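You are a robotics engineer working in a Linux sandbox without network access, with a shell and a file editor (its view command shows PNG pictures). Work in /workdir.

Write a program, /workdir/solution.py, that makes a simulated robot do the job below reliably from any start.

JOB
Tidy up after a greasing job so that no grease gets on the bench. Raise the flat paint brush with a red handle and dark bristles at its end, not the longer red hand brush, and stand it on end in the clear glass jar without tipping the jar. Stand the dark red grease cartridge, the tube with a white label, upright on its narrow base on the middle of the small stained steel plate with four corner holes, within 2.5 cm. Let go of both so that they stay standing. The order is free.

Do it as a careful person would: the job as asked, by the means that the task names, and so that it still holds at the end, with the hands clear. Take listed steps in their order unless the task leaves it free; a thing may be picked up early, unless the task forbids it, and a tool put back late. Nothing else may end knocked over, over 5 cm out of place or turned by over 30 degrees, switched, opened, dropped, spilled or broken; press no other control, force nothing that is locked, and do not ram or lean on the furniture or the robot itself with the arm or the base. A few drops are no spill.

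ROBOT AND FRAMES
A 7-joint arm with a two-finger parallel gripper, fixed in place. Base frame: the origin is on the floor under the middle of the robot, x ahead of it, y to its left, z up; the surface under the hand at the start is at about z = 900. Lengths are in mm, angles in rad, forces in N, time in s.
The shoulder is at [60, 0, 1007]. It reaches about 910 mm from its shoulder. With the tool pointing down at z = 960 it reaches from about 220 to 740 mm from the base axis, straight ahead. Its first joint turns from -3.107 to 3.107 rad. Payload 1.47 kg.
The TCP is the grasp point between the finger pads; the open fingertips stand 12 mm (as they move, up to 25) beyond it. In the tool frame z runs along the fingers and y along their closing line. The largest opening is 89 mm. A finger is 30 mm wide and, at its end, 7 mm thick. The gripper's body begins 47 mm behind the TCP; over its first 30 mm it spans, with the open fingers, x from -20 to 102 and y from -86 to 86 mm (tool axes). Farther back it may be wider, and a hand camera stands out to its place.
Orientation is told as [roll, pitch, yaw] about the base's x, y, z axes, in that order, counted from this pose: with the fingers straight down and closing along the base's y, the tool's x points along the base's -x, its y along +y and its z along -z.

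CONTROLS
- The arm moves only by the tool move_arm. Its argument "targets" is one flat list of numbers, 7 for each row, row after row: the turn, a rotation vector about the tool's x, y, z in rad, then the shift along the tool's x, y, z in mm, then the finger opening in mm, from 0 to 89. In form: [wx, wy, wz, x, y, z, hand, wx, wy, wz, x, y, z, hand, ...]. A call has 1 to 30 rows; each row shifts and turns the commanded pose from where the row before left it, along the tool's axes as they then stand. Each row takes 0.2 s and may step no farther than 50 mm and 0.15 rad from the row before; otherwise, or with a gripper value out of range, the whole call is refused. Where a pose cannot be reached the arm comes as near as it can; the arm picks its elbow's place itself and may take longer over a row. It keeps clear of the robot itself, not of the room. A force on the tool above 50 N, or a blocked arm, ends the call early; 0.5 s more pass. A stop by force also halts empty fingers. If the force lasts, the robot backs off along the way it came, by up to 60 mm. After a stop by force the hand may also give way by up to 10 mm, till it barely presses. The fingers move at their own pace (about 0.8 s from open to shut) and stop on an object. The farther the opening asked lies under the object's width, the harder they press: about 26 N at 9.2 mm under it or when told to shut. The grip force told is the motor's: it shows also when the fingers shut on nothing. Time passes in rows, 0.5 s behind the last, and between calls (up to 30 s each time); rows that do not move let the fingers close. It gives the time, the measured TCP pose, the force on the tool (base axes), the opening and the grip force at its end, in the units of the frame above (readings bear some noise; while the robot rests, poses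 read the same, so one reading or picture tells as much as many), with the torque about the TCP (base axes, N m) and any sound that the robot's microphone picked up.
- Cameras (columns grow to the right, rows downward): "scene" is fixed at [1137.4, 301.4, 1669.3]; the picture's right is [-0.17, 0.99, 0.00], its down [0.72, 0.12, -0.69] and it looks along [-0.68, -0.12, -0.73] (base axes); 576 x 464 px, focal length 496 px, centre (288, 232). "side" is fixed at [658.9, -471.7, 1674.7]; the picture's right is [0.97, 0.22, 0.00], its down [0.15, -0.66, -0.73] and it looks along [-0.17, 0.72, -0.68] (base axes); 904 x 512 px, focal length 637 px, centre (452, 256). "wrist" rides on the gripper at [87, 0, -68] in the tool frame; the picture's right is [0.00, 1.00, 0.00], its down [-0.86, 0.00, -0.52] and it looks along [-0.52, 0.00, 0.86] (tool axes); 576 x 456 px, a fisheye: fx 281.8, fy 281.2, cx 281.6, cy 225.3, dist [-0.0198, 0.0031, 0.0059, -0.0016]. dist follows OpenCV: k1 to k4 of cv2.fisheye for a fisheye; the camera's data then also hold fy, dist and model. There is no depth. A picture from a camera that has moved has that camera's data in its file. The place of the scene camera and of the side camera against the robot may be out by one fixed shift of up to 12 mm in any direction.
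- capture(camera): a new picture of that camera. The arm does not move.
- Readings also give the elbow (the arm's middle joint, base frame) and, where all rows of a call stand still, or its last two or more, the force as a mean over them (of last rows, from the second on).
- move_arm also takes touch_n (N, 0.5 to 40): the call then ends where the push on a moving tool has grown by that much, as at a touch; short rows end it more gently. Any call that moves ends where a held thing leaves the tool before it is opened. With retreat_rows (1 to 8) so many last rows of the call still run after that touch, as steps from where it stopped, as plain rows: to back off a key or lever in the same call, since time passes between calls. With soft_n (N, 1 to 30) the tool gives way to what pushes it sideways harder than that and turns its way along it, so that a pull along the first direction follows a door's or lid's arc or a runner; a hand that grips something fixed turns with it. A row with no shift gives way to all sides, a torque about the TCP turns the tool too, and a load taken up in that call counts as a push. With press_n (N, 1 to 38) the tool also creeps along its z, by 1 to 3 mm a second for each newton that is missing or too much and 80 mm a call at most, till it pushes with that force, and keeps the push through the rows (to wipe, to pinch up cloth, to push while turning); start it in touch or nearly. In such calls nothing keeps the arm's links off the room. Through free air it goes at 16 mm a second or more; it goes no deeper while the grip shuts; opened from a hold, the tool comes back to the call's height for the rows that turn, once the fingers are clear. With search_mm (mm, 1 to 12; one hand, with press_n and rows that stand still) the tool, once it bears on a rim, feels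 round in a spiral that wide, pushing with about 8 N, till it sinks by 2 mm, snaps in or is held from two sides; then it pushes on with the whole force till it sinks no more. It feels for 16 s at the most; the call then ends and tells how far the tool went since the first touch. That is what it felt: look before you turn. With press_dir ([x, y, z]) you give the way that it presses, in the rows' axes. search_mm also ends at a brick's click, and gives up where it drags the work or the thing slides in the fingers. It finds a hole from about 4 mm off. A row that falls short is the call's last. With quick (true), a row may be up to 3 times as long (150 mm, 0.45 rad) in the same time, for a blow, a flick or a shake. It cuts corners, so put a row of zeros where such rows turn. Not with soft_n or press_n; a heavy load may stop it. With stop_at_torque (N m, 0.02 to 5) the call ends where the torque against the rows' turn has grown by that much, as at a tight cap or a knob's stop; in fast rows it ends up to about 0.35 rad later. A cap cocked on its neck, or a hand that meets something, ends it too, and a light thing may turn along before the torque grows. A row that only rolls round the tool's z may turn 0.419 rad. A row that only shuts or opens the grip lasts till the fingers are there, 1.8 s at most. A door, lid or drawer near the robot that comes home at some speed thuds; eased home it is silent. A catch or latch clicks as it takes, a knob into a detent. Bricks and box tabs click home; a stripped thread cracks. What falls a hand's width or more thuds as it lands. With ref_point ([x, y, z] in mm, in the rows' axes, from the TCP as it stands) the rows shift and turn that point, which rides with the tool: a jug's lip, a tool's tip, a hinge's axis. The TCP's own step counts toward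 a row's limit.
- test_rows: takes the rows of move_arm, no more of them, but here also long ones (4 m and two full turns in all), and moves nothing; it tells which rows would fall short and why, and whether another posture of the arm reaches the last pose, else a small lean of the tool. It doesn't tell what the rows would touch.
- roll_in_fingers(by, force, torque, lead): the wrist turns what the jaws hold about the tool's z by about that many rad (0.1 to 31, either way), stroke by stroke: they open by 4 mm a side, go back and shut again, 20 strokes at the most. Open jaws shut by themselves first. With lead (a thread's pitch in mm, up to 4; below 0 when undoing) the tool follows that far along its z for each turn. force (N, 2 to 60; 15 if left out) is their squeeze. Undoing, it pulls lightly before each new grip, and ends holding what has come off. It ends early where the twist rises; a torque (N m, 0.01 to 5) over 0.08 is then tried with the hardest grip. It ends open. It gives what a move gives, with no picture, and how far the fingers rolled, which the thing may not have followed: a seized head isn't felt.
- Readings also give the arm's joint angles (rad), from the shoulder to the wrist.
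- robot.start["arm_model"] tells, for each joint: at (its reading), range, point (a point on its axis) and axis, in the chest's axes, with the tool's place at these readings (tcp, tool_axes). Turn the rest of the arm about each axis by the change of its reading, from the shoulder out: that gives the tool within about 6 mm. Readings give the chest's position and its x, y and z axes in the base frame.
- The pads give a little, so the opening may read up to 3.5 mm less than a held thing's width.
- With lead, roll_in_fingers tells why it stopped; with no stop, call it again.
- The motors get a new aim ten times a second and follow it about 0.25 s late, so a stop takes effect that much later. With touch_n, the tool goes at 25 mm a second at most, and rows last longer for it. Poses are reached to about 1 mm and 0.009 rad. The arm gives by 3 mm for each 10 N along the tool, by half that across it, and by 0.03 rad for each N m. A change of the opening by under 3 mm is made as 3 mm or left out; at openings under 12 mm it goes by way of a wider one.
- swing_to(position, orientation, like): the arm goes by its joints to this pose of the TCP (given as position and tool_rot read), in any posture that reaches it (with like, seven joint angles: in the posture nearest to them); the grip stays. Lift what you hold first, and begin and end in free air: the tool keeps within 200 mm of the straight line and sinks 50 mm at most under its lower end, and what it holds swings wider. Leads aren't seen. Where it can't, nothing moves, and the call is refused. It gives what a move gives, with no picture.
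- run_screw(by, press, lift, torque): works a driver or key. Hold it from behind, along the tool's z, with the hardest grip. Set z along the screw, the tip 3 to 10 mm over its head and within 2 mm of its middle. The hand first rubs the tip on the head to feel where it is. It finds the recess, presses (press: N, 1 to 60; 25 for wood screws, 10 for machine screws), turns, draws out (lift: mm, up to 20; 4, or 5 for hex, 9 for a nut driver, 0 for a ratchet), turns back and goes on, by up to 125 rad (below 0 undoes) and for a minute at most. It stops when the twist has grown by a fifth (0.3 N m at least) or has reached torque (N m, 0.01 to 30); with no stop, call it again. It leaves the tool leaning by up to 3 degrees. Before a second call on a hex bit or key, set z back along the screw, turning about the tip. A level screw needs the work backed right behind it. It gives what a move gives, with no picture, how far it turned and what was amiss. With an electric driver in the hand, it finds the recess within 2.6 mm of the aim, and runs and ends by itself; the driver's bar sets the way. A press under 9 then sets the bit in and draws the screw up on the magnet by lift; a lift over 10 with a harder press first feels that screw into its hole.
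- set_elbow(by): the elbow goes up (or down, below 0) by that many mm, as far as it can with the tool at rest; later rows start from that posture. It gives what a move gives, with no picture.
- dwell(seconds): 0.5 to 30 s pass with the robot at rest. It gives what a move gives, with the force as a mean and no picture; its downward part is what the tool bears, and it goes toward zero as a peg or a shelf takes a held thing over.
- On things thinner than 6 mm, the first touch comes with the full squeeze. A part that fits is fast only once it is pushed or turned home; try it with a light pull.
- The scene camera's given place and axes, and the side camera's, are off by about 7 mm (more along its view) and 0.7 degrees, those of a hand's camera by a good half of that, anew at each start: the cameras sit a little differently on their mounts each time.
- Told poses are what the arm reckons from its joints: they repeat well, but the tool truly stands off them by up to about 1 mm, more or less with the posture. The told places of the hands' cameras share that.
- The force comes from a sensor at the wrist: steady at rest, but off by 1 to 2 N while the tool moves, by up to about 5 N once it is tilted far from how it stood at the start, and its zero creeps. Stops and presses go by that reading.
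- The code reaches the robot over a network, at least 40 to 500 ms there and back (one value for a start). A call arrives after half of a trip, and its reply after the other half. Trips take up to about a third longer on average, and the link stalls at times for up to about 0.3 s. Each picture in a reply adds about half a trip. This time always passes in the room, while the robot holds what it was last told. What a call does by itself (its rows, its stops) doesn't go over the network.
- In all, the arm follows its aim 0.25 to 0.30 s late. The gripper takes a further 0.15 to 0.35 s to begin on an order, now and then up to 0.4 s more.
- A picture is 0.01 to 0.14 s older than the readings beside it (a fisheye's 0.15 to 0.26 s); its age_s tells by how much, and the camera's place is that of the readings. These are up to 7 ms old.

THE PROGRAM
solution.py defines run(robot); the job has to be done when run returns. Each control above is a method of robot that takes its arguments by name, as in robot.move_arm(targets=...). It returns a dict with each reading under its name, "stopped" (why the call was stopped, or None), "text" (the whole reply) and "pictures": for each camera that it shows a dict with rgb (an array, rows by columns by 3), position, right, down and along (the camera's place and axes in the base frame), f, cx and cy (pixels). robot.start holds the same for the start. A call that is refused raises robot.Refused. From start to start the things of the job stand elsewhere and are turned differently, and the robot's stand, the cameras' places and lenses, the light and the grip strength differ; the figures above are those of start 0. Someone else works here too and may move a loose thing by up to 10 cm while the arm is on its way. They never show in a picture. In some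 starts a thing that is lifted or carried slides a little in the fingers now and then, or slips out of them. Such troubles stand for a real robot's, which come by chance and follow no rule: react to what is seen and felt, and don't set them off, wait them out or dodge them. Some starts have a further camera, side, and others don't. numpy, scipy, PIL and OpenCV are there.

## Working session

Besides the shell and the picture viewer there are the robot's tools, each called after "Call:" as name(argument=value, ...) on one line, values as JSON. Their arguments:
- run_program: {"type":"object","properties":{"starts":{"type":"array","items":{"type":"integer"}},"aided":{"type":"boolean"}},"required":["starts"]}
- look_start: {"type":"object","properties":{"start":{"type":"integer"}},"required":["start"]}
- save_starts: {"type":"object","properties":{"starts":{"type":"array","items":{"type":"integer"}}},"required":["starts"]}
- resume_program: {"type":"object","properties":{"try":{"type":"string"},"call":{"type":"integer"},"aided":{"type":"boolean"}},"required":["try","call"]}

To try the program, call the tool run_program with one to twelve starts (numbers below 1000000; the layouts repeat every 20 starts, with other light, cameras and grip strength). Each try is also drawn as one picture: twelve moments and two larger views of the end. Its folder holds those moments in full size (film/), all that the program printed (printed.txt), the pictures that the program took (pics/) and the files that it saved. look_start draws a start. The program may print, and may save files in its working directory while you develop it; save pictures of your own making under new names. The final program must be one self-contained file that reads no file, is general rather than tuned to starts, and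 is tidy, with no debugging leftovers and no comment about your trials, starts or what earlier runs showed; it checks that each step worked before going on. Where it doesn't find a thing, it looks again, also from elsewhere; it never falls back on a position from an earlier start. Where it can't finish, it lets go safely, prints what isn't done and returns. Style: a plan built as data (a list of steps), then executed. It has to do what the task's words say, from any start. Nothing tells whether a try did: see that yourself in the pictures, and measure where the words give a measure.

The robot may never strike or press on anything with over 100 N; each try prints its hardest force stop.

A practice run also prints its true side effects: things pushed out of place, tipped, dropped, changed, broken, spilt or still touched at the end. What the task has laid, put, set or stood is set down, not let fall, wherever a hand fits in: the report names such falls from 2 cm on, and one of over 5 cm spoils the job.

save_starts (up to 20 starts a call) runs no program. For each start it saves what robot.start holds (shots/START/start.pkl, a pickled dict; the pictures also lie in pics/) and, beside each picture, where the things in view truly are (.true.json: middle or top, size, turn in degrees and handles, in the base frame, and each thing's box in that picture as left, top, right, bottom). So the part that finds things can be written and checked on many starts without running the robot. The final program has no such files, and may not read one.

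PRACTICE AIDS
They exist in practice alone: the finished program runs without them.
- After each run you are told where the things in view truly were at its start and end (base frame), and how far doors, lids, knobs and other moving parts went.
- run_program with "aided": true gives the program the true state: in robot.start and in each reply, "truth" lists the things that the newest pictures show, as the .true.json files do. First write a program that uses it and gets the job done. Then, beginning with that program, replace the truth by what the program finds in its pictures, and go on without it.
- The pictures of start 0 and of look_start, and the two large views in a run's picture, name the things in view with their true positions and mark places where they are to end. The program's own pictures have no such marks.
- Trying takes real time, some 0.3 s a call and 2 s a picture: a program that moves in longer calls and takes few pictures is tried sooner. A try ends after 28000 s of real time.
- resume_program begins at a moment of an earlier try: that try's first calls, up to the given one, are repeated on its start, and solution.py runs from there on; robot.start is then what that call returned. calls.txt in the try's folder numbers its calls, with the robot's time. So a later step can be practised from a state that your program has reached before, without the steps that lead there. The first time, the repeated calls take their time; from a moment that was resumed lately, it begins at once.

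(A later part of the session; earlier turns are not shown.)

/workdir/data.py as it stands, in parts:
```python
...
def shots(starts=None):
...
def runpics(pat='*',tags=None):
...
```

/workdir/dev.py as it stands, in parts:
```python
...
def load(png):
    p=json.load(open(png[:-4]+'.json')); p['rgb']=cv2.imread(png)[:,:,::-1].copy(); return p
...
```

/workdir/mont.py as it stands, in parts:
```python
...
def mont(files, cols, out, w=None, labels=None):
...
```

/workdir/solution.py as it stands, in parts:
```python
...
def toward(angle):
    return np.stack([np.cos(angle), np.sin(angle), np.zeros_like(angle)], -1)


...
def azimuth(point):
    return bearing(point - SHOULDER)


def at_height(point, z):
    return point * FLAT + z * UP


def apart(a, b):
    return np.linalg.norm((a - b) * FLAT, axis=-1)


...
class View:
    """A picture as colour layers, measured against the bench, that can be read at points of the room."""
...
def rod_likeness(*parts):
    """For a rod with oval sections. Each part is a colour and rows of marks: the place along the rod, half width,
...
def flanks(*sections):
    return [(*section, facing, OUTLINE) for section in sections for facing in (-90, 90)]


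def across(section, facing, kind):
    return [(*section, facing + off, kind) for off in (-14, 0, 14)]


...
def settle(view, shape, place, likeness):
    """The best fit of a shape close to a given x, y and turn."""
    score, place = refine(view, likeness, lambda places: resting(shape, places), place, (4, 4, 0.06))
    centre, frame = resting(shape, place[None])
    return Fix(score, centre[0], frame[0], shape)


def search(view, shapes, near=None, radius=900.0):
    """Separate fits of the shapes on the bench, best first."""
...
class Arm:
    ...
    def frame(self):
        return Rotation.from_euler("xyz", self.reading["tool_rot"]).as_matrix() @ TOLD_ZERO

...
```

```bash
cd /workdir && cat -n solution.py | sed -n 430,900p
```

```text
   430	        corners = np.array(list(product((-15, 15), (-gap / 2 - 7, gap / 2 + 7), (finger_reach(gap),))))
   431	        return (self.position + corners @ self.frame.T)[:, 2].min()
   432	
   433	    def clouds(self):
   434	        """Convex clouds of points that cover the gripper's body, its fingers and their links."""
   435	        gap = self.reading["finger_gap"]
   436	        boxes = [((-20, 40), (-40, 40), (-80, -56))]
   437	        for side in (-1, 1):
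   438	            boxes.append(((-17, 17), (side * (gap / 2 - 2), side * (gap / 2 + 12)), (-30, finger_reach(gap) + 2)))
   439	            boxes.append(((-18, 18), (side * (gap / 2 + 2), side * (gap / 2 + 32)), (-60, -27)))
   440	        return [self.position + np.array(list(product(*[np.linspace(*span, 5) for span in box]))) @ self.frame.T
   441	                for box in boxes]
   442	
   443	    def picture(self, camera):
   444	        return self.robot.capture(camera=camera)["pictures"][camera]
   445	
   446	    def move(self, goal, attitude=None, pace=30.0, point=np.zeros(3), touch=None):
   447	        """Take a point of the tool straight to the goal, `pace` mm a row. Tells whether a touch ended the move."""
   448	        start, begin = self.position + self.frame @ point, self.attitude
   449	        end = begin if attitude is None else np.array(attitude, float)
   450	        if attitude is not None:
   451	            end[0] = azimuth(goal) + wrap(end[0] - azimuth(goal))
   452	        turning = np.linalg.norm(end - begin)
   453	        count = int(max((np.linalg.norm(goal - start) + turning * np.linalg.norm(point)) / pace, turning / 0.09)) + 1
   454	        position, frame, rows = self.position, self.frame, []
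   455	        for share in np.arange(1, count + 1) / count:
   456	            next_frame = frame_of(begin + share * (end - begin))
   457	            shift = within_reach(start + share * (goal - start) - next_frame @ point, next_frame) - position
   458	            shift *= min(1.0, 48.0 / (np.linalg.norm(shift) + 1e-9))
   459	            rows.append([*Rotation.from_matrix(frame.T @ next_frame).as_rotvec(), *(frame.T @ shift), self.opening])
   460	            position, frame = position + shift, next_frame
   461	        guard = {"touch_n": touch} if touch else {}
   462	        for first in range(0, count, 30):
   463	            self.reading = self.robot.move_arm(targets=np.ravel(rows[first:first + 30]).tolist(), **guard)
   464	            stopped = self.reading["stopped"]
   465	            if stopped and touch and "as much as was asked" in stopped:
   466	                return True
   467	            if stopped:
   468	                raise Setback(stopped)
   469	        askew = Rotation.from_matrix(frame.T @ self.frame).magnitude()
   470	        if np.linalg.norm(self.position - position) > 12 or askew > 0.12:
   471	            raise Setback("the arm fell short of its pose")
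   472	        return False
   473	
   474	    def rise(self, height):
   475	        if self.position[2] < height - 5:
   476	            self.move(at_height(self.position, height))
   477	
   478	    def grip(self, opening):
   479	        self.opening = float(opening)
   480	        self.reading = self.robot.move_arm(targets=[0.0] * 6 + [self.opening])
   481	
   482	    def fly(self, goal, attitude):
   483	        """Go high over the bench to a pose; where the arm is twisted, bring the elbow back on top."""
   484	        joints = self.reading["joint angles"]
   485	        twisted = max(abs(joints[2]), abs(joints[4])) > 0.5
   486	        self.rise(CLEAR + 60 * twisted)
   487	        if twisted:
   488	            frame = frame_of(attitude)
   489	            try:
   490	                self.reading = self.robot.swing_to(
   491	                    position=within_reach(at_height(goal, CLEAR + 60), frame).tolist(),
   492	                    orientation=Rotation.from_matrix(frame @ TOLD_ZERO).as_euler("xyz").tolist(),
   493	                    like=[float(azimuth(goal)), 0, 0, 1.7, 0, 1.0, 0])
   494	            except self.robot.Refused:
   495	                print("the arm keeps its posture")
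   496	        self.move(goal, attitude)
   497	
   498	
   499	# ---------------------------------------------------------------- the job
   500	
   501	# Where a thing is stood: on what, the heights over the bench of that floor, of its foot on the way there and of its
   502	# foot at the last check, and how it leans, and rests off centre at the height of a rim, when it is let go.
   503	Stand = namedtuple("Stand", "base floor hover entry lean rest")
   504	ON_PLATE = Stand("plate", PLATE_TOP, 18.0, 18.0, 0.0, 0.0)
   505	IN_JAR = Stand("jar", JAR_FLOOR, JAR_HEIGHT + 22, 50.0, 0.08, 22.0)
   506	
   507	# Where the wrist camera looks from, counted from the thing: outward from the robot and round it.
   508	VANTAGES = {"brush": (0, 0), "jar": (0, 0), "plate": (0, 0), "cartridge": (-100, -140)}
   509	CHECK_VANTAGES = (-90, -150), (-90, 150), (60, -170), (-180, 0)
   510	SWEEP = [SHOULDER + reach * toward(angle) for reach, angle in product((520, 700), np.arange(-0.5, 1.9, 0.45))]
   511	OBSTACLES = {"jar": (JAR_RADIUS, JAR_HEIGHT), "cartridge": (TUBE[0], 195.0)}
   512	HELD = 0.4               # the least score of a thing seen right at the fingers
   513	MAX_ROLL = 0.28
   514	HIGHEST_PITCH = np.pi / 2 + 0.2
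   515	
   516	
   517	@dataclass
   518	class Load:
   519	    """What the fingers hold: its pose and the gripped point in the tool frame, and where it was taken from."""
   520	    name: str
   521	    shape: Shape
   522	    centre: np.ndarray
   523	    frame: np.ndarray
   524	    pivot: np.ndarray
   525	    origin: np.ndarray
   526	    attitude: np.ndarray
   527	    first_fit: np.ndarray = None
   528	    slide: np.ndarray = None
   529	
   530	    def poses(self, slides):
   531	        """For rows of shifts along the tool's axes and a turn about the closing line."""
   532	        turn = Rotation.from_rotvec(slides[:, 3:] * (0, 1, 0)).as_matrix()
   533	        return self.pivot + turn @ (self.centre - self.pivot) + slides[:, :3], turn @ self.frame
   534	
   535	    @property
   536	    def pose(self):
   537	        centre, frame = self.poses(self.slide[None])
   538	        return centre[0], frame[0]
   539	
   540	    @property
   541	    def foot(self):
   542	        centre, frame = self.pose
   543	        return centre + self.shape.hold.foot * frame[:, 0]
   544	
   545	    @property
   546	    def upright_pitch(self):
   547	        down = self.foot - self.pose[0]
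   548	        return np.arctan2(-down[0], down[2])
   549	
   550	
   551	class Job:
   552	    def __init__(self, robot):
   553	        self.arm = Arm(robot)
   554	        self.cameras = [camera for camera in robot.start["pictures"] if camera != "wrist"]
   555	        self.known = {}          # the newest fix of each thing
   556	        self.sighted = {}        # where each fixed camera last saw it
   557	        self.load = None
   558	        self.heading = None      # of the hand, where the load is set down
   559	        views = {camera: View(robot.start["pictures"][camera]) for camera in self.cameras}
   560	        for name in SHAPES:
   561	            for fix in self.leads(name, views)[:1]:
   562	                self.known[name] = fix
   563	
   564	    # ------------------------------------------------------------ looking
   565	
   566	    def fixed_views(self):
   567	        return {camera: View(self.arm.picture(camera)) for camera in self.cameras}
   568	
   569	    def leads(self, name, views):
   570	        """Where the fixed cameras suggest that a thing is, likeliest first."""
   571	        fixes = []
   572	        for camera, view in views.items():
   573	            found = search(view, SHAPES[name])
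   574	            fixes += found
   575	            if found and found[0].score >= found[0].shape.sure:
   576	                self.sighted[name, camera] = found[0].centre
   577	
   578	        def support(fix):
   579	            others = [other.score for other in fixes if other is not fix and apart(other.centre, fix.centre) < 60]
   580	            return fix.score + 0.3 * max(others, default=0)
   581	
   582	        return sorted(fixes, key=support, reverse=True)
   583	
   584	    def look_at(self, place, vantage=(0, 0)):
   585	        """A picture from high over a place."""
   586	        over = place + vantage[0] * toward(azimuth(place)) + vantage[1] * toward(azimuth(place) + np.pi / 2)
   587	        heading = azimuth(over)
   588	        self.arm.fly(at_height(over - CAMERA_AHEAD * toward(heading), CLEAR), (heading, 0, CAMERA_DOWN))
   589	        return self.wrist_view()
   590	
   591	    def wrist_view(self):
   592	        return View(self.arm.picture("wrist"), self.arm.clouds())
   593	
   594	    def past_load(self, view):
   595	        """The same picture with the load blanked out."""
   596	        centre, frame = self.load.pose
   597	        cloud = rod_cloud(self.arm.position + self.arm.frame @ centre, self.arm.frame @ frame,
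   598	                          self.load.shape.hold.width / 2 + 3, abs(self.load.shape.hold.foot))
   599	        return View(view.picture, [*self.arm.clouds(), cloud])
   600	
   601	    def places_to_look(self, name):
   602	        if name in self.known:
   603	            yield self.known[name].centre
   604	        yield from (fix.centre for fix in self.leads(name, self.fixed_views())[:3])
   605	        yield from SWEEP
   606	
   607	    def locate(self, name):
   608	        """Find a thing with the wrist camera, from right over it."""
   609	        for place in self.places_to_look(name):
   610	            for _ in range(2):
   611	                fix = spot(self.look_at(place, VANTAGES[name]), name, place, 260)
   612	                if not fix:
   613	                    break
   614	                if apart(fix.centre, place) < 60:
   615	                    self.known[name] = fix
   616	                    print(f"the {name} is at {fix.centre.round()} (match {fix.score:.2f})")
   617	                    return
   618	                place = fix.centre
   619	        raise Missing(f"the {name} is not to be seen")
   620	
   621	    def has_moved(self, name, view):
   622	        """Whether the wrist camera or a fixed one now sees the thing in another place."""
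   623	        place = self.known[name].centre
   624	        fix = spot(view, name, place, 130)
   625	        if fix:
   626	            return apart(fix.centre, place) > 12
   627	        moved = False
   628	        for camera, fixed in self.fixed_views().items():
   629	            fix = spot(fixed, name, place, 130)
   630	            if fix:
   631	                before = self.sighted.get((name, camera))
   632	                moved |= apart(fix.centre, place) > 50 or (before is not None and apart(fix.centre, before) > 12)
   633	                self.sighted[name, camera] = fix.centre
   634	        return moved
   635	
   636	    # ------------------------------------------------------------ choosing poses
   637	
   638	    def awkwardness(self, position, attitude, spared, room):
   639	        """Grows where a pose is beyond reach, cramps the arm, or leaves less room than that beside other things."""
   640	        frame = frame_of(attitude)
   641	        hand = position + HAND @ frame.T
   642	        cost = max(0, stretch(position, frame) - FULL_STRETCH + 4) / 3
   643	        cost += max(0, 400 - np.linalg.norm(wrist_of(position, frame))) / 100
   644	        for name, (radius, height) in OBSTACLES.items():
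   645	            if name in self.known and name not in spared:
   646	                free = np.maximum(apart(hand, self.known[name].centre) - radius, hand[:, 2] - BENCH - height)
   647	                cost += 2 * max(0, 1 - free.min() / room)
   648	        return cost
   649	
   650	    def plan_grasp(self, name):
   651	        """The TCP's place and the attitude for taking a thing, leaning no more than is needed."""
   652	        fix = self.known[name]
   653	        hold, length = fix.shape.hold, fix.frame[:, 0]
   654	        target = fix.centre + hold.place * length
   655	        outward = azimuth(target)
   656	        if fix.shape.upright:
   657	            # Where the hand must lean far, the camera goes inward, so as not to look along the thing.
   658	            depth = 0.0
   659	            attitudes = [(outward, 0, pitch) for pitch in np.arange(0, 0.21, 0.02)]
   660	            attitudes += [(outward + turn, 0, -pitch) for turn in (-2.7, 2.7) for pitch in np.arange(0.22, 0.9, 0.02)]
   661	        else:
   662	            depth = finger_reach(hold.opening) - fix.shape.height
   663	            heading = outward + np.clip(wrap(bearing(-hold.foot * length) - outward), -TURN_LIMIT, TURN_LIMIT)
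   664	            attitudes = list(product([heading], np.linspace(-1, 1, 15) * MAX_ROLL, np.linspace(-0.4, 0.48, 23)))
   665	
   666	        def cost(attitude):
   667	            position = target - depth * frame_of(attitude)[:, 2]
   668	            worst = max(self.awkwardness(position + lift * UP, attitude, [name], 12) for lift in (0, 25))
   669	            return worst + 2 * abs(attitude[1]) + abs(attitude[2])
   670	
   671	        attitude = min(attitudes, key=cost)
   672	        return target - depth * frame_of(attitude)[:, 2], attitude
   673	
   674	    def plan_heading(self, stand):
   675	        """The hand's heading for standing the load: a level hand comes in from the side where the load lay."""
   676	        load, base = self.load, self.known[stand.base].centre
   677	        outward = azimuth(base)
   678	        if load.shape.upright:
   679	            turns, liked = np.arange(-2.7, 2.71, 0.1), wrap(load.attitude[0] - azimuth(load.origin))
   680	        else:
   681	            turns = np.outer((-1, 1), np.arange(0.95, 1.6, 0.1)).ravel()
   682	            liked = np.copysign(1.15, wrap(outward - azimuth(load.origin)))
   683	
   684	        def cost(turn):
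   685	            attitude = outward + turn, 0, load.upright_pitch
   686	            position = at_height(base, BENCH + stand.entry) - frame_of(attitude) @ load.foot
   687	            return self.awkwardness(position, attitude, [load.name, stand.base], 80) + 0.3 * abs(turn - liked)
   688	
   689	        return outward + min(turns, key=cost)
   690	
   691	    # ------------------------------------------------------------ taking
   692	
   693	    def reach_for(self, name):
   694	        """Bring the open fingers round a thing, following it if it is moved meanwhile."""
   695	        arm = self.arm
   696	        for _ in range(5):
   697	            fix = self.known[name]
   698	            hold = fix.shape.hold
   699	            position, attitude = self.plan_grasp(name)
   700	            over = position - 85 * frame_of(attitude)[:, 2] if fix.shape.upright else position + 100 * UP
   701	            if apart(arm.position, over) > 25 or abs(wrap(arm.attitude[0] - attitude[0])) > 0.3:
   702	                arm.rise(over[2] + 40)
   703	                arm.move(at_height(over, arm.position[2]), attitude)
   704	            arm.opening = hold.opening
   705	            arm.move(over, attitude, pace=20)
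   706	            seen = spot(self.wrist_view(), name, fix.centre, 130)
   707	            if not seen:
   708	                self.locate(name)
   709	                continue
   710	            self.known[name] = seen
   711	            if seen.shape is not fix.shape or apart(seen.centre, fix.centre) > 15:
   712	                continue
   713	            position, attitude = self.plan_grasp(name)
   714	            if self.lower_onto(seen, position, attitude, over):
   715	                return
   716	            print(f"the {name} is not between the fingers")
   717	            arm.move(over, pace=15)
   718	        raise Setback(f"the fingers did not get round the {name}")
   719	
   720	    def lower_onto(self, fix, position, attitude, over):
   721	        """Go down by feel; tells whether the thing then is between the fingers."""
   722	        arm, hold = self.arm, fix.shape.hold
   723	        if fix.shape.upright:
   724	            arm.move(position + 0.8 * (over - position), attitude, pace=10)
   725	            if arm.move(position, attitude, pace=5, touch=3):
   726	                return False
   727	        else:
   728	            arm.move(position + 60 * UP, attitude, pace=10)
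   729	            if not arm.move(position - 12 * UP, attitude, pace=4, touch=3) or arm.fingertip_height() > BENCH + 9:
   730	                return False
   731	            ease = finger_reach(hold.width) - finger_reach(hold.opening) + 0.8 - 9 * abs(attitude[1])
   732	            arm.move(arm.position + ease * UP)
   733	        turn = 0.0 if fix.shape.upright else bearing(fix.frame[:, 0])
   734	        close = settle(self.wrist_view(), fix.shape, at_height(fix.centre, turn), hold.likeness)
   735	        gripped = [f.centre + hold.place * f.frame[:, 0] for f in (fix, close)]
   736	        return close.score > HELD and apart(*gripped) < 8 and fix.frame[:, 0] @ close.frame[:, 0] > np.cos(0.2)
   737	
   738	    def pick_up(self, name):
   739	        arm, fix = self.arm, self.known[name]
   740	        hold = fix.shape.hold
   741	        arm.grip(0)
   742	        # The closing fingers have centred the thing and squared it up.
   743	        closing = arm.frame.T @ unit(arm.frame[:, 1] * FLAT)
   744	        pivot = arm.frame.T @ (fix.centre + hold.place * fix.frame[:, 0] - arm.position)
   745	        pivot -= closing * pivot[1] / closing[1]
   746	        length = unit(arm.frame.T @ fix.frame[:, 0] * (1, 0, 1))
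   747	        frame = np.column_stack([length, (0, 1, 0), np.cross(length, (0, 1, 0))])
   748	        self.load = Load(name, fix.shape, pivot - hold.place * length, frame, pivot, arm.position, arm.attitude)
   749	        self.look_at_load()
   750	        self.carry(arm.position + 18 * UP, pace=5)
   751	
   752	    def feel_load(self):
   753	        reading = self.arm.reading
   754	        return abs(reading["finger_gap"] - self.load.shape.hold.width) < 9 and reading["gripper_force"] > 5
   755	
   756	    def carry(self, *pose, **how):
   757	        touched = self.arm.move(*pose, **how)
   758	        if not self.feel_load():
   759	            raise Setback(f"the {self.load.name} slipped out")
   760	        return touched
   761	
   762	    def look_at_load(self):
   763	        """Measure how the load has slid since it was gripped. Gives the picture with the load blanked out."""
   764	        def pose_of(slides):
   765	            centre, frame = load.poses(slides)
   766	            return arm.position + centre @ arm.frame.T, arm.frame @ frame
   767	
   768	        arm, load = self.arm, self.load
   769	        view = self.wrist_view()
   770	        guess = np.zeros(4) if load.first_fit is None else load.first_fit + load.slide
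   771	        for spread in ((4, 1.5, 3, 0.06), (10, 2, 8, 0.2)):
   772	            score, fit = refine(view, load.shape.hold.likeness, pose_of, guess, spread, slack=spread[2])
   773	            if score > HELD and self.feel_load():
   774	                if load.first_fit is None:
   775	                    load.first_fit = fit
   776	                load.slide = (fit - load.first_fit) * (1, 0, 1, 1)
   777	                print(f"   load {score:.2f} {fit.round(2)} slide {load.slide.round(2)} gap {arm.reading['finger_gap']}")
   778	                return self.past_load(view)
   779	        raise Setback(f"the {load.name} does not sit in the fingers")
   780	
   781	    # ------------------------------------------------------------ standing
   782	
   783	    def foot_height(self):
   784	        return (self.arm.position + self.arm.frame @ self.load.foot)[2] - BENCH
   785	
   786	    def carry_low(self, place, heading, height):
   787	        """Take an upright load slowly across the bench, and higher if it meets something."""
   788	        load = self.load
   789	        for lift in (height, height + 90):
   790	            self.carry(self.arm.position + max(0, lift - self.foot_height()) * UP, pace=8)
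   791	            if not self.carry(at_height(place, BENCH + lift), (heading, 0, load.upright_pitch),
   792	                              pace=5, point=load.foot, touch=4):
   793	                return
   794	            self.look_at_load()
   795	        raise Setback(f"the {load.name}'s way is blocked")
   796	
   797	    def view_from_beside(self, stand):
   798	        """Stop short of the stand, where the wrist camera sees it past the load; tells whether it was seen."""
   799	        arm, load, base = self.arm, self.load, self.known[stand.base].centre
   800	        away = unit((load.origin - base) * FLAT)
   801	        if load.shape.upright:
   802	            beside = base + min(130, apart(load.origin, base)) * away
   803	            self.carry_low(beside, azimuth(beside) + load.attitude[0] - azimuth(load.origin), stand.hover)
   804	        else:
   805	            beside = base + 160 * away
   806	            heading = min(bearing(away) + np.array([-1, 1]) * np.pi / 2, key=lambda a: abs(wrap(a - azimuth(base))))
   807	            self.carry(arm.position + max(0, BENCH + JAR_HEIGHT + 40 - arm.position[2]) * UP, pace=15)
   808	            pitch = max(CAMERA_DOWN, load.attitude[2])
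   809	            dip = -(frame_of((0, 0, pitch)) @ load.foot)[2]
   810	            self.carry(at_height(beside + 30 * toward(heading), BENCH + JAR_HEIGHT + 30 + max(dip, 20)),
   811	                       (heading, 0, pitch), pace=20)
   812	        fix = spot(self.look_at_load(), stand.base, base, 130)
   813	        print("   beside", fix and (fix.score, fix.centre.round(1)))
   814	        if fix and apart(fix.centre, base) > 7:
   815	            self.known[stand.base] = fix
   816	        return bool(fix)
   817	
   818	    def aim_foot(self, stand, height, leaning=False, **how):
   819	        """Put the load's foot over the stand at a height: upright and in the middle, or as it is to be let go."""
   820	        pitch = min(self.load.upright_pitch - leaning * stand.lean, HIGHEST_PITCH)
   821	        lean = self.load.upright_pitch - pitch
   822	        offset = stand.rest - (JAR_HEIGHT - JAR_FLOOR) * np.tan(lean) if leaning and stand.rest else 0.0
   823	        goal = at_height(self.known[stand.base].centre + offset * toward(self.heading), BENCH + height)
   824	        return self.carry(goal, (self.heading, 0, pitch), point=self.load.foot, **how)
   825	
   826	    def bring_to(self, stand):
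   827	        """Bring the load upright to just over where it is to stand, following that if it is moved meanwhile."""
   828	        load = self.load
   829	        for attempt in range(4):
   830	            if not self.view_from_beside(stand) and attempt:
   831	                break
   832	            self.heading = self.plan_heading(stand)
   833	            if load.shape.upright:
   834	                self.carry_low(self.known[stand.base].centre, self.heading, stand.hover)
   835	            else:
   836	                self.aim_foot(stand, JAR_HEIGHT + 25, pace=20)
   837	                self.look_at_load()
   838	                self.aim_foot(stand, max(stand.hover, 40), pace=10)
   839	            touched = self.aim_foot(stand, stand.entry, pace=4, touch=2.5)
   840	            if not touched and not self.has_moved(stand.base, self.look_at_load()):
   841	                return
   842	            print(f"the {stand.base} is not under the {load.name}")
   843	            if not load.shape.upright:
   844	                self.carry(self.arm.position + (JAR_HEIGHT + 30 - self.foot_height()) * UP, pace=10)
   845	        raise Setback(f"the {load.name} did not get to the {stand.base}")
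   846	
   847	    def set_down(self, stand):
   848	        """Lower the load until the stand bears it."""
   849	        for touch in (1.5, 2.5, 3.5):
   850	            self.aim_foot(stand, stand.floor + 12, leaning=True, pace=4)
   851	            pitch = self.load.upright_pitch
   852	            touched = self.aim_foot(stand, stand.floor - 14, leaning=True, pace=2.5, touch=touch)
   853	            self.look_at_load()
   854	            print("   foot", touched, round(self.foot_height(), 1), self.arm.reading["joint angles"])
   855	            if touched and abs(self.foot_height() - stand.floor) < 10 and abs(self.load.upright_pitch - pitch) < 0.06:
   856	                return
   857	        raise Setback(f"the {stand.base} does not bear the {self.load.name}")
   858	
   859	    def let_go(self):
   860	        """Open, draw the fingers back the way that they point, and rise."""
   861	        arm = self.arm
   862	        arm.grip(min(OPEN, self.load.shape.hold.width + 35))
   863	        self.load = None
   864	        level = abs(arm.frame[2, 2]) < 0.5
   865	        arm.move(arm.position - (140 if level else 70) * unit(arm.frame[:, 2] - 0.1 * level * UP), pace=12)
   866	        arm.opening = OPEN
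   867	        arm.rise(CLEAR)
   868	
   869	    def recover(self):
   870	        """After a setback: put back what is still held, and get the open hand clear."""
   871	        arm, load = self.arm, self.load
   872	        if load and self.feel_load():
   873	            if apart(arm.position, load.origin) > 10:
   874	                lift = 25 if load.shape.upright else JAR_HEIGHT + 50
   875	                arm.rise(load.origin[2] + lift + (0 if load.shape.upright else 100))
   876	                arm.move(load.origin + lift * UP, load.attitude, pace=12)
   877	            arm.move(load.origin - 5 * UP, load.attitude, pace=4, touch=2.5)
   878	        if load:
   879	            self.let_go()
   880	        arm.rise(CLEAR)
   881	        arm.grip(OPEN)
   882	
   883	    # ------------------------------------------------------------ checking the outcome
   884	
   885	    def check_cartridge(self):
   886	        for vantage in CHECK_VANTAGES:
   887	            place = self.known["plate"].centre
   888	            view = self.look_at(place, vantage)
   889	            tube = spot(view, "cartridge", place, 130)
   890	            if not tube:
   891	                continue
   892	            self.known["cartridge"] = tube
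   893	            if not tube.shape.upright:
   894	                raise Setback("the cartridge has fallen over")
   895	            cloud = rod_cloud(tube.centre + PLATE_TOP * UP, tube.frame, TUBE[0] + 5, 98)
   896	            plate = spot(View(view.picture, [*self.arm.clouds(), cloud]), "plate", place, 130)
   897	            if plate:
   898	                self.known["plate"] = plate
   899	                off = apart(tube.centre, plate.centre)
   900	                print(f"the cartridge stands {off:.0f} mm from the middle of the plate ({tube.score:.2f} {plate.score:.2f})")
```

```bash
cd /workdir && ls runs | tail -20; ls runs/010_start45 runs/010_start45/pics | head -80; cat runs/010_start45/printed.txt | head -60
```

```text
005_start1
005_start6
005_start8
006_start0
006_start2
006_start3
006_start4
006_start5
006_start7
007_start2
008_start6
009_start0
009_start6
009_start8
010_start41
010_start42
010_start43
010_start44
010_start45
010_start48
runs/010_start45:
calls.txt
film
film.png
pics
printed.txt
solution.py

runs/010_start45/pics:
000_scene.json
000_scene.png
000_side.json
000_side.png
000_wrist.json
000_wrist.png
003_wrist.json
003_wrist.png
005_wrist.json
005_wrist.png
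009_wrist.json
009_wrist.png
013_wrist.json
013_wrist.png
017_wrist.json
017_wrist.png
021_wrist.json
021_wrist.png
025_wrist.json
025_wrist.png
029_wrist.json
029_wrist.png
032_wrist.json
032_wrist.png
037_wrist.json
037_wrist.png
041_wrist.json
041_wrist.png
045_wrist.json
045_wrist.png
048_wrist.json
048_wrist.png
051_wrist.json
051_wrist.png
054_wrist.json
054_wrist.png
058_wrist.json
058_wrist.png
062_wrist.json
062_wrist.png
066_wrist.json
066_wrist.png
069_wrist.json
069_wrist.png
073_wrist.json
073_wrist.png
077_wrist.json
077_wrist.png
081_wrist.json
081_wrist.png
084_wrist.json
084_wrist.png
088_wrist.json
088_wrist.png
091_wrist.json
091_wrist.png
094_wrist.json
094_wrist.png
097_wrist.json
097_wrist.png
101_wrist.json
101_wrist.png
104_wrist.json
104_wrist.png
108_wrist.json
108_wrist.png
111_wrist.json
111_wrist.png
115_wrist.json
115_wrist.png
118_wrist.json
the plate is at [362. 353. 905.] (match 0.85)
the cartridge is at [300. 598. 995.] (match 0.76)
the cartridge is at [300. 597. 995.] (match 0.79)
the cartridge is at [299. 597. 995.] (match 0.78)
the cartridge is at [301. 596. 995.] (match 0.77)
the cartridge is at [299. 597. 995.] (match 0.77)
the cartridge is at [300. 597. 995.] (match 0.78)
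setback: the fingers did not get round the cartridge
the plate is at [360. 352. 905.] (match 0.86)
the cartridge is at [300. 597. 995.] (match 0.78)
the cartridge is at [300. 597. 995.] (match 0.77)
the cartridge is at [300. 597. 995.] (match 0.78)
the cartridge is at [301. 597. 995.] (match 0.80)
the cartridge is at [300. 597. 995.] (match 0.77)
the cartridge is at [300. 597. 995.] (match 0.79)
setback: the fingers did not get round the cartridge
the plate is at [361. 353. 905.] (match 0.84)
the cartridge is at [301. 597. 995.] (match 0.79)
the cartridge is at [300. 596. 995.] (match 0.77)
the cartridge is at [300. 597. 995.] (match 0.77)
the cartridge is at [300. 596. 995.] (match 0.78)
the cartridge is at [300. 597. 995.] (match 0.76)
the cartridge is at [301. 596. 995.] (match 0.78)
setback: the fingers did not get round the cartridge
the plate is at [360. 353. 905.] (match 0.86)
the cartridge is at [300. 597. 995.] (match 0.78)
the cartridge is at [300. 597. 995.] (match 0.78)
the cartridge is at [300. 596. 995.] (match 0.77)
the cartridge is at [298. 597. 995.] (match 0.78)
the cartridge is at [300. 597. 995.] (match 0.78)
the cartridge is at [300. 597. 995.] (match 0.77)
setback: the fingers did not get round the cartridge
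the plate is at [360. 354. 905.] (match 0.84)
the cartridge is at [300. 596. 995.] (match 0.77)
the cartridge is at [300. 597. 995.] (match 0.79)
the cartridge is at [300. 597. 995.] (match 0.78)
the cartridge is at [300. 597. 995.] (match 0.78)
the cartridge is at [300. 597. 995.] (match 0.77)
the cartridge is at [300. 596. 995.] (match 0.76)
setback: the fingers did not get round the cartridge
the plate is at [361. 353. 905.] (match 0.85)
the cartridge is at [300. 597. 995.] (match 0.79)
the cartridge is at [301. 597. 995.] (match 0.77)
the cartridge is at [300. 596. 995.] (match 0.78)
the cartridge is at [300. 597. 995.] (match 0.78)
the cartridge is at [300. 597. 995.] (match 0.77)
the cartridge is at [300. 597. 995.] (match 0.79)
setback: the fingers did not get round the cartridge
the jar is at [538. 291. 945.] (match 0.98)
the brush is at [708.  42. 908.] (match 0.86)
the brush is not between the fingers
the brush is at [668. 135. 908.] (match 0.83)
   load 0.67 [-1.38  2.56  1.17  0.05] slide [0. 0. 0. 0.] gap 25.9
   load 0.74 [-3.02  3.53  2.45  0.04] slide [-1.64  0.    1.27 -0.02] gap 25.9
   beside (0.8841912746429443, array([540.9, 291.2, 945. ]))
   load 0.67 [-3.84  3.    1.32  0.03] slide [-2.46  0.    0.15 -0.02] gap 25.9
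   load 0.69 [-3.52  3.46  1.33  0.03] slide [-2.15  0.    0.15 -0.02] gap 25.9
   load 0.70 [-3.41  3.03  0.25  0.05] slide [-2.04  0.   -0.93 -0.  ] gap 25.9
   foot True 12.4 [0.159, 0.29, -0.052, 1.951, 1.531, 1.553, -2.239]
   in jar 0.89 12
```

```bash
cd /workdir && cat -n solution.py | sed -n 900,1010p; cat mont.py dev.py; sed -n 1,16p runs/010_start45/calls.txt | cut -c1-200; python3 -c "
from mont import mont
d='runs/010_start45/pics/'
mont([d+'000_scene.png',d+'005_wrist.png',d+'009_wrist.png',d+'013_wrist.png'],2,'view/s45.png',576)
"
```

```text
   900	                print(f"the cartridge stands {off:.0f} mm from the middle of the plate ({tube.score:.2f} {plate.score:.2f})")
   901	                if off > 17:
   902	                    raise Setback("the cartridge is off the middle of the plate")
   903	                return
   904	        raise Setback("the cartridge is not seen standing on the plate")
   905	
   906	    def check_brush(self):
   907	        for vantage in CHECK_VANTAGES:
   908	            place = self.known["jar"].centre
   909	            score, off = fit_brush_in_jar(self.look_at(place, vantage), place)
   910	            print("   in jar", round(score, 2), round(off))
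   911	            if score > 0.6 and off < JAR_RADIUS:
   912	                print("the brush stands in the jar")
   913	                return
   914	        raise Setback("the brush is not seen standing in the jar")
   915	
   916	
   917	# ---------------------------------------------------------------- the plan
   918	
   919	Goal = namedtuple("Goal", "title steps check")
   920	
   921	PLAN = [
   922	    Goal("stand the grease cartridge on the middle of the steel plate", [
   923	        (Job.locate, "plate"),
   924	        (Job.locate, "cartridge"),
   925	        (Job.reach_for, "cartridge"),
   926	        (Job.pick_up, "cartridge"),
   927	        (Job.bring_to, ON_PLATE),
   928	        (Job.set_down, ON_PLATE),
   929	        (Job.let_go,),
   930	    ], Job.check_cartridge),
   931	    Goal("stand the paint brush in the glass jar", [
   932	        (Job.locate, "jar"),
   933	        (Job.locate, "brush"),
   934	        (Job.reach_for, "brush"),
   935	        (Job.pick_up, "brush"),
   936	        (Job.bring_to, IN_JAR),
   937	        (Job.set_down, IN_JAR),
   938	        (Job.let_go,),
   939	    ], Job.check_brush),
   940	]
   941	
   942	
   943	def execute(job, steps):
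   944	    """Run steps in their order. Gives the setback that ended them, or None."""
   945	    try:
   946	        for action, *arguments in steps:
   947	            action(job, *arguments)
   948	    except (Setback, job.arm.robot.Refused) as setback:
   949	        print("setback:", setback)
   950	        return setback
   951	    return None
   952	
   953	
   954	def pursue(job, goal):
   955	    for _ in range(6):
   956	        setback = execute(job, [*goal.steps, (goal.check,)])
   957	        if not setback:
   958	            return
   959	        if execute(job, [(Job.recover,)]):
   960	            execute(job, [(Job.recover,)])
   961	        if isinstance(setback, Missing):
   962	            return
   963	
   964	
   965	def run(robot):
   966	    job = Job(robot)
   967	    undone = PLAN
   968	    for _ in range(2):
   969	        for goal in undone:
   970	            pursue(job, goal)
   971	        undone = [goal for goal in PLAN if execute(job, [(goal.check,)])]
   972	        if not undone:
   973	            print("both stand as they should")
   974	            return
   975	    for goal in undone:
   976	        print("not done:", goal.title)
import cv2, numpy as np, sys
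def mont(files, cols, out, w=None, labels=None):
    ims=[cv2.imread(f) if isinstance(f,str) else f for f in files]
    if w: ims=[cv2.resize(i,(w,int(i.shape[0]*w/i.shape[1])),interpolation=cv2.INTER_AREA if w<i.shape[1] else cv2.INTER_CUBIC) for i in ims]
    H=max(i.shape[0] for i in ims); W=max(i.shape[1] for i in ims)
    rows=(len(ims)+cols-1)//cols
    M=np.zeros((rows*H,cols*W,3),np.uint8)
    for k,i in enumerate(ims):
        i=i.copy()
        if labels: cv2.putText(i,str(labels[k]),(5,20),0,0.6,(0,255,255),2)
        M[k//cols*H:k//cols*H+i.shape[0],k%cols*W:k%cols*W+i.shape[1]]=i
    cv2.imwrite(out,M)
import json, cv2, numpy as np
def load(png):
    p=json.load(open(png[:-4]+'.json')); p['rgb']=cv2.imread(png)[:,:,::-1].copy(); return p
def proj(p,P):
    A=np.array([p['right'],p['down'],p['along']],float); c=(np.asarray(P,float)-np.array(p['position']))@A.T
    if p.get('model')=='fisheye':
        r=np.hypot(c[...,0],c[...,1])+1e-9; t=np.arctan2(r,c[...,2]); k=p['dist']; t2=t*t
        s=t*(1+t2*(k[0]+t2*(k[1]+t2*(k[2]+t2*k[3]))))/r
    else: s=1/np.maximum(c[...,2],1)
    return np.stack([p['cx']+p['f']*s*c[...,0],p['cy']+p.get('fy',p['f'])*s*c[...,1]],-1)
def rect(p,o,u,v,nu,nv,res):
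    a,b=np.meshgrid((np.arange(nu)-nu/2)*res,(np.arange(nv)-nv/2)*res)
    uv=proj(p,np.array(o)+a[...,None]*np.array(u)+b[...,None]*np.array(v)).astype(np.float32)
    return cv2.remap(p['rgb'],uv[...,0],uv[...,1],cv2.INTER_CUBIC)
def grid(im,res,step=10):
    im=im[:,:,::-1].copy(); h,w=im.shape[:2]
    for k in range(-30,31):
        x=int(w/2+k*step/res); y=int(h/2+k*step/res); c=(0,255,0) if k%5==0 else (255,255,0)
        cv2.line(im,(x,0),(x,14),c,1); cv2.line(im,(0,y),(14,y),c,1)
        for j in range(-30,31):
            cv2.circle(im,(x,int(h/2+j*step/res)),1 if (k%5 or j%5) else 2,c,-1)
    return im
1 19.8 s move_arm
2 20.0 s capture
3 22.4 s move_arm
4 22.6 s capture
5 25.4 s move_arm
6 27.1 s move_arm
7 27.2 s capture
8 30.2 s move_arm
9 32.3 s move_arm
10 32.5 s capture
11 35.8 s move_arm
12 37.5 s move_arm
13 37.7 s capture
14 40.5 s move_arm
15 43.4 s move_arm
16 43.5 s capture
```

View /workdir/view/s45.png

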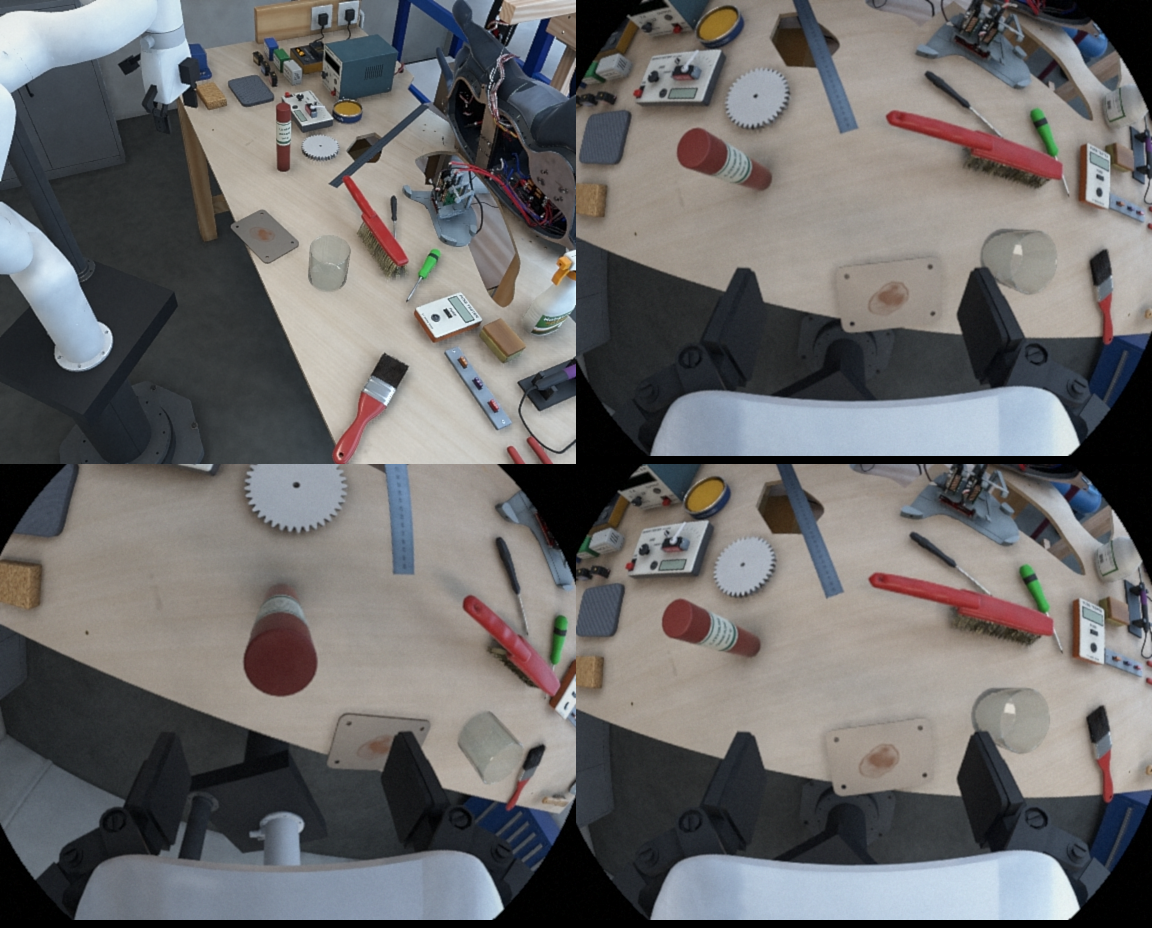

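```bash
cd /workdir && cat > t1.py <<'E'
import solution as S, numpy as np, glob
from dev import load
for n in ('009','017','025'):
    p=load(f'runs/010_start45/pics/{n}_wrist.png')
    v=S.View(p)
    f=S.search(v,[S.STANDING_CARTRIDGE],np.array([300,597,995.]),130)
    print(n,[(round(x.score,2),x.centre.round(1)) for x in f], np.round(p['position']))
    c=f[0].centre[None]; fr=f[0].frame[None]
    T=S.TUBE
    for part in [(S.RED, S.flanks(*[(place, *T) for place in (-88, -70, -50, -32, -16)]) + S.across((-95, *T), 180, S.OUTLINE) + S.across((-9, *T), 0, S.BAND)),
      (S.PLAIN, S.across((14, *T), 0, S.PATCH) + S.across((28, *T), 0, S.PATCH) + S.across((42, *T), 0, S.PATCH)),
      (S.RED, S.flanks(*[(place, *T) for place in (65, 77, 89)]) + S.across((95, *T), 0, S.OUTLINE) + S.across((58, *T), 180, S.BAND))]:
        print('   ',S.rod_likeness(part)(v,c,fr,2.0).round(2))
E
python3 t1.py; cat data.py; ls runs/009_start0/pics | grep png | tr '\n' ' '
```

```text
009 [(0.44, array([298.5, 599.1, 995. ])), (0.28, array([357.1, 717.6, 995. ])), (0.27, array([390.3, 697.5, 995. ])), (0.27, array([313.1, 728.8, 995. ]))] [ 318.  645. 1210.]
    [0.1]
    [1.]
    [0.84]
017 [(0.37, array([297.8, 592.8, 995. ])), (0.27, array([385.3, 702.2, 995. ])), (0.27, array([310.4, 732.2, 995. ])), (0.2, array([246.5, 530.2, 995. ]))] [ 320.  646. 1212.]
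    [0.13]
    [1.]
    [0.41]
025 [(0.45, array([299.3, 598.7, 995. ])), (0.27, array([378.7, 703.8, 995. ])), (0.27, array([313.3, 729.5, 995. ])), (0.27, array([309.2, 731.1, 995. ]))] [ 319.  644. 1212.]
    [0.11]
    [1.]
    [0.84]
import glob,json,pickle,os,numpy as np
from dev import load
NAMES={'paint brush':'brush','brush jar':'jar','grease cartridge':'cartridge','steel plate':'plate'}
def shots(starts=None):
    for d in sorted(glob.glob('shots/*'),key=lambda d:int(d.split('/')[1])):
        s=int(d.split('/')[1])
        if starts is not None and s not in starts: continue
        T={}
        for f in glob.glob(d+'/pics/*.true.json'):
            for o in json.load(open(f))['things']:
                if o['name'] in NAMES: T[NAMES[o['name']]]=o
        yield s,pickle.load(open(d+'/start.pkl','rb')),T
def runpics(pat='*',tags=None):
    for d in sorted(glob.glob('runs/'+pat)):
        if not os.path.exists(d+'/log.json'): continue
        L=json.load(open(d+'/log.json')); F=[f for f in sorted(glob.glob(d+'/pics/*.png')) if '/000_' not in f]
        if len(L)!=len(F): continue
        for l,f in zip(L,F):
            if tags is None or l['tag'] in tags:
                yield f,l,{NAMES[k]:v for k,v in l['truth'].items()}
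000_scene.png 000_side.png 000_wrist.png 003_wrist.png 005_wrist.png 009_wrist.png 013_wrist.png 015_wrist.png 020_wrist.png 025_wrist.png 029_wrist.png 035_wrist.png 038_wrist.png 040_wrist.png 044_wrist.png 050_wrist.png 052_wrist.png 057_wrist.png 060_wrist.png 063_wrist.png 065_scene.png 066_side.png 070_wrist.png 078_wrist.png 081_wrist.png 083_wrist.png 086_wrist.png 088_wrist.png 
```

```bash
cd /workdir && cat > t2.py <<'E'
import solution as S, numpy as np
from data import shots
for s,st,T in shots(range(20)):
    P={k:np.array(v.get('middle',v.get('top'))) for k,v in T.items()}
    print(s,'side' in st['pictures'],' '.join(f"{k} r{S.apart(P[k],S.SHOULDER):.0f} a{S.azimuth(P[k]):.2f}" for k in ('cartridge','plate','jar','brush') if k in P), 'jar-plate %.0f'%S.apart(P['jar'],P['plate']) if 'jar' in P and 'plate' in P else '')
E
python3 t2.py
cat > t3.py <<'E'
import solution as S, numpy as np, glob
from dev import load
from data import runpics
T=S.TUBE
LABEL=(S.PLAIN, S.across((14, *T), 0, S.PATCH) + S.across((28, *T), 0, S.PATCH) + S.across((42, *T), 0, S.PATCH))
HEAD=(S.RED, S.flanks(*[(place, *T) for place in (65, 77, 89)]) + [(95,*T,f,S.OUTLINE) for f in (-60,-30,0,30,60)] + S.across((58, *T), 180, S.BAND))
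head=S.rod_likeness(LABEL,HEAD)
for f,l,tr in runpics():
    if 'wrist' not in f or 'cartridge' not in tr: continue
    p=load(f); c=np.array(tr['cartridge']['middle'])
    if abs(c[2]-995)>8 or np.linalg.norm(np.array(p['position'])-c)>290: continue
    v=S.View(p)
    o=[]
    for L in (S.cartridge_likeness,head):
        x=S.settle(v,S.STANDING_CARTRIDGE,S.at_height(c,0),L); o.append(f"{x.score:.2f} {(x.centre-c)[:2].round(1)}")
    fs=[S.settle(v,S.STANDING_CARTRIDGE,S.at_height(c+45*S.toward(np.array(a)),0),head).score for a in (0.,1.5,3.,4.5)]
    print(f[5:],l['tag'],round(float(S.apart(np.array(p['position']),c))),*o,np.round(fs,2))
for n in ('009','017','025'):
    v=S.View(load(f'runs/010_start45/pics/{n}_wrist.png'))
    x=S.settle(v,S.STANDING_CARTRIDGE,np.array([300,597,0.]),head); print(x.score,x.centre)
E
python3 t3.py
```

```text
Traceback (most recent call last):
  File "/workdir/t2.py", line 5, in <module>
    print(s,'side' in st['pictures'],' '.join(f"{k} r{S.apart(P[k],S.SHOULDER):.0f} a{S.azimuth(P[k]):.2f}" for k in ('cartridge','plate','jar','brush') if k in P), 'jar-plate %.0f'%S.apart(P['jar'],P['plate']) if 'jar' in P and 'plate' in P else '')
                                     ~~~~~~~~^^^^^^^^^^^^^^^^^^^^^^^^^^^^^^^^^^^^^^^^^^^^^^^^^^^^^^^^^^^^^^^^^^^^^^^^^^^^^^^^^^^^^^^^^^^^^^^^^^^^^^^^^^^^^^^^^^^^^^
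  File "/workdir/t2.py", line 5, in <genexpr>
    print(s,'side' in st['pictures'],' '.join(f"{k} r{S.apart(P[k],S.SHOULDER):.0f} a{S.azimuth(P[k]):.2f}" for k in ('cartridge','plate','jar','brush') if k in P), 'jar-plate %.0f'%S.apart(P['jar'],P['plate']) if 'jar' in P and 'plate' in P else '')
                                                      ~~~~~~~^^^^^^^^^^^^^^^^^
  File "/workdir/solution.py", line 65, in apart
    return np.linalg.norm((a - b) * FLAT, axis=-1)
                           ~~^~~
TypeError: unsupported operand type(s) for -: 'NoneType' and 'float'
Traceback (most recent call last):
  File "/workdir/t3.py", line 10, in <module>
    p=load(f); c=np.array(tr['cartridge']['middle'])
                          ~~~~~~~~~~~~~~~^^^^^^^^^^
KeyError: 'middle'
```

```bash
cd /workdir && python3 -c "
from data import *
for s,st,T in shots([0]):
    for k,v in T.items(): print(k,v)
for f,l,tr in runpics():
    print(f,l['tag'],tr.get('cartridge')); break
"
```

```text
brush {'name': 'paint brush', 'centre': [739.0, 15.0, 908.0], 'size': [220.0, 51.0, 17.0], 'yaw': -107.0, 'tilt': 0, 'foot_top_z': [900.0, 917.0], 'handles': [[758.0, 77.0, 908.0]], 'box': [95, 304, 212, 376]}
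jar {'name': 'brush jar', 'centre': [556.0, 231.0, 945.0], 'size': [84.0, 84.0, 90.0], 'yaw': -72.0, 'tilt': 0, 'foot_top_z': [900.0, 990.0], 'box': [274, 233, 321, 297]}
cartridge {'name': 'grease cartridge', 'centre': [462.0, 446.0, 995.0], 'size': [37.0, 37.0, 190.0], 'yaw': -124.0, 'tilt': 0, 'foot_top_z': [900.0, 1090.0], 'box': [401, 182, 442, 267]}
plate {'name': 'steel plate', 'centre': [361.0, 357.0, 902.0], 'size': [147.0, 97.0, 5.0], 'yaw': -148.0, 'tilt': 0, 'foot_top_z': [900.0, 905.0], 'box': [335, 190, 405, 248]}
runs/005_start0/pics/002_wrist.png look brush jar {'name': 'grease cartridge', 'centre': [462.0, 446.0, 995.0], 'size': [37.0, 37.0, 190.0], 'yaw': -124.0, 'tilt': 0, 'foot_top_z': [900.0, 1090.0]}
```

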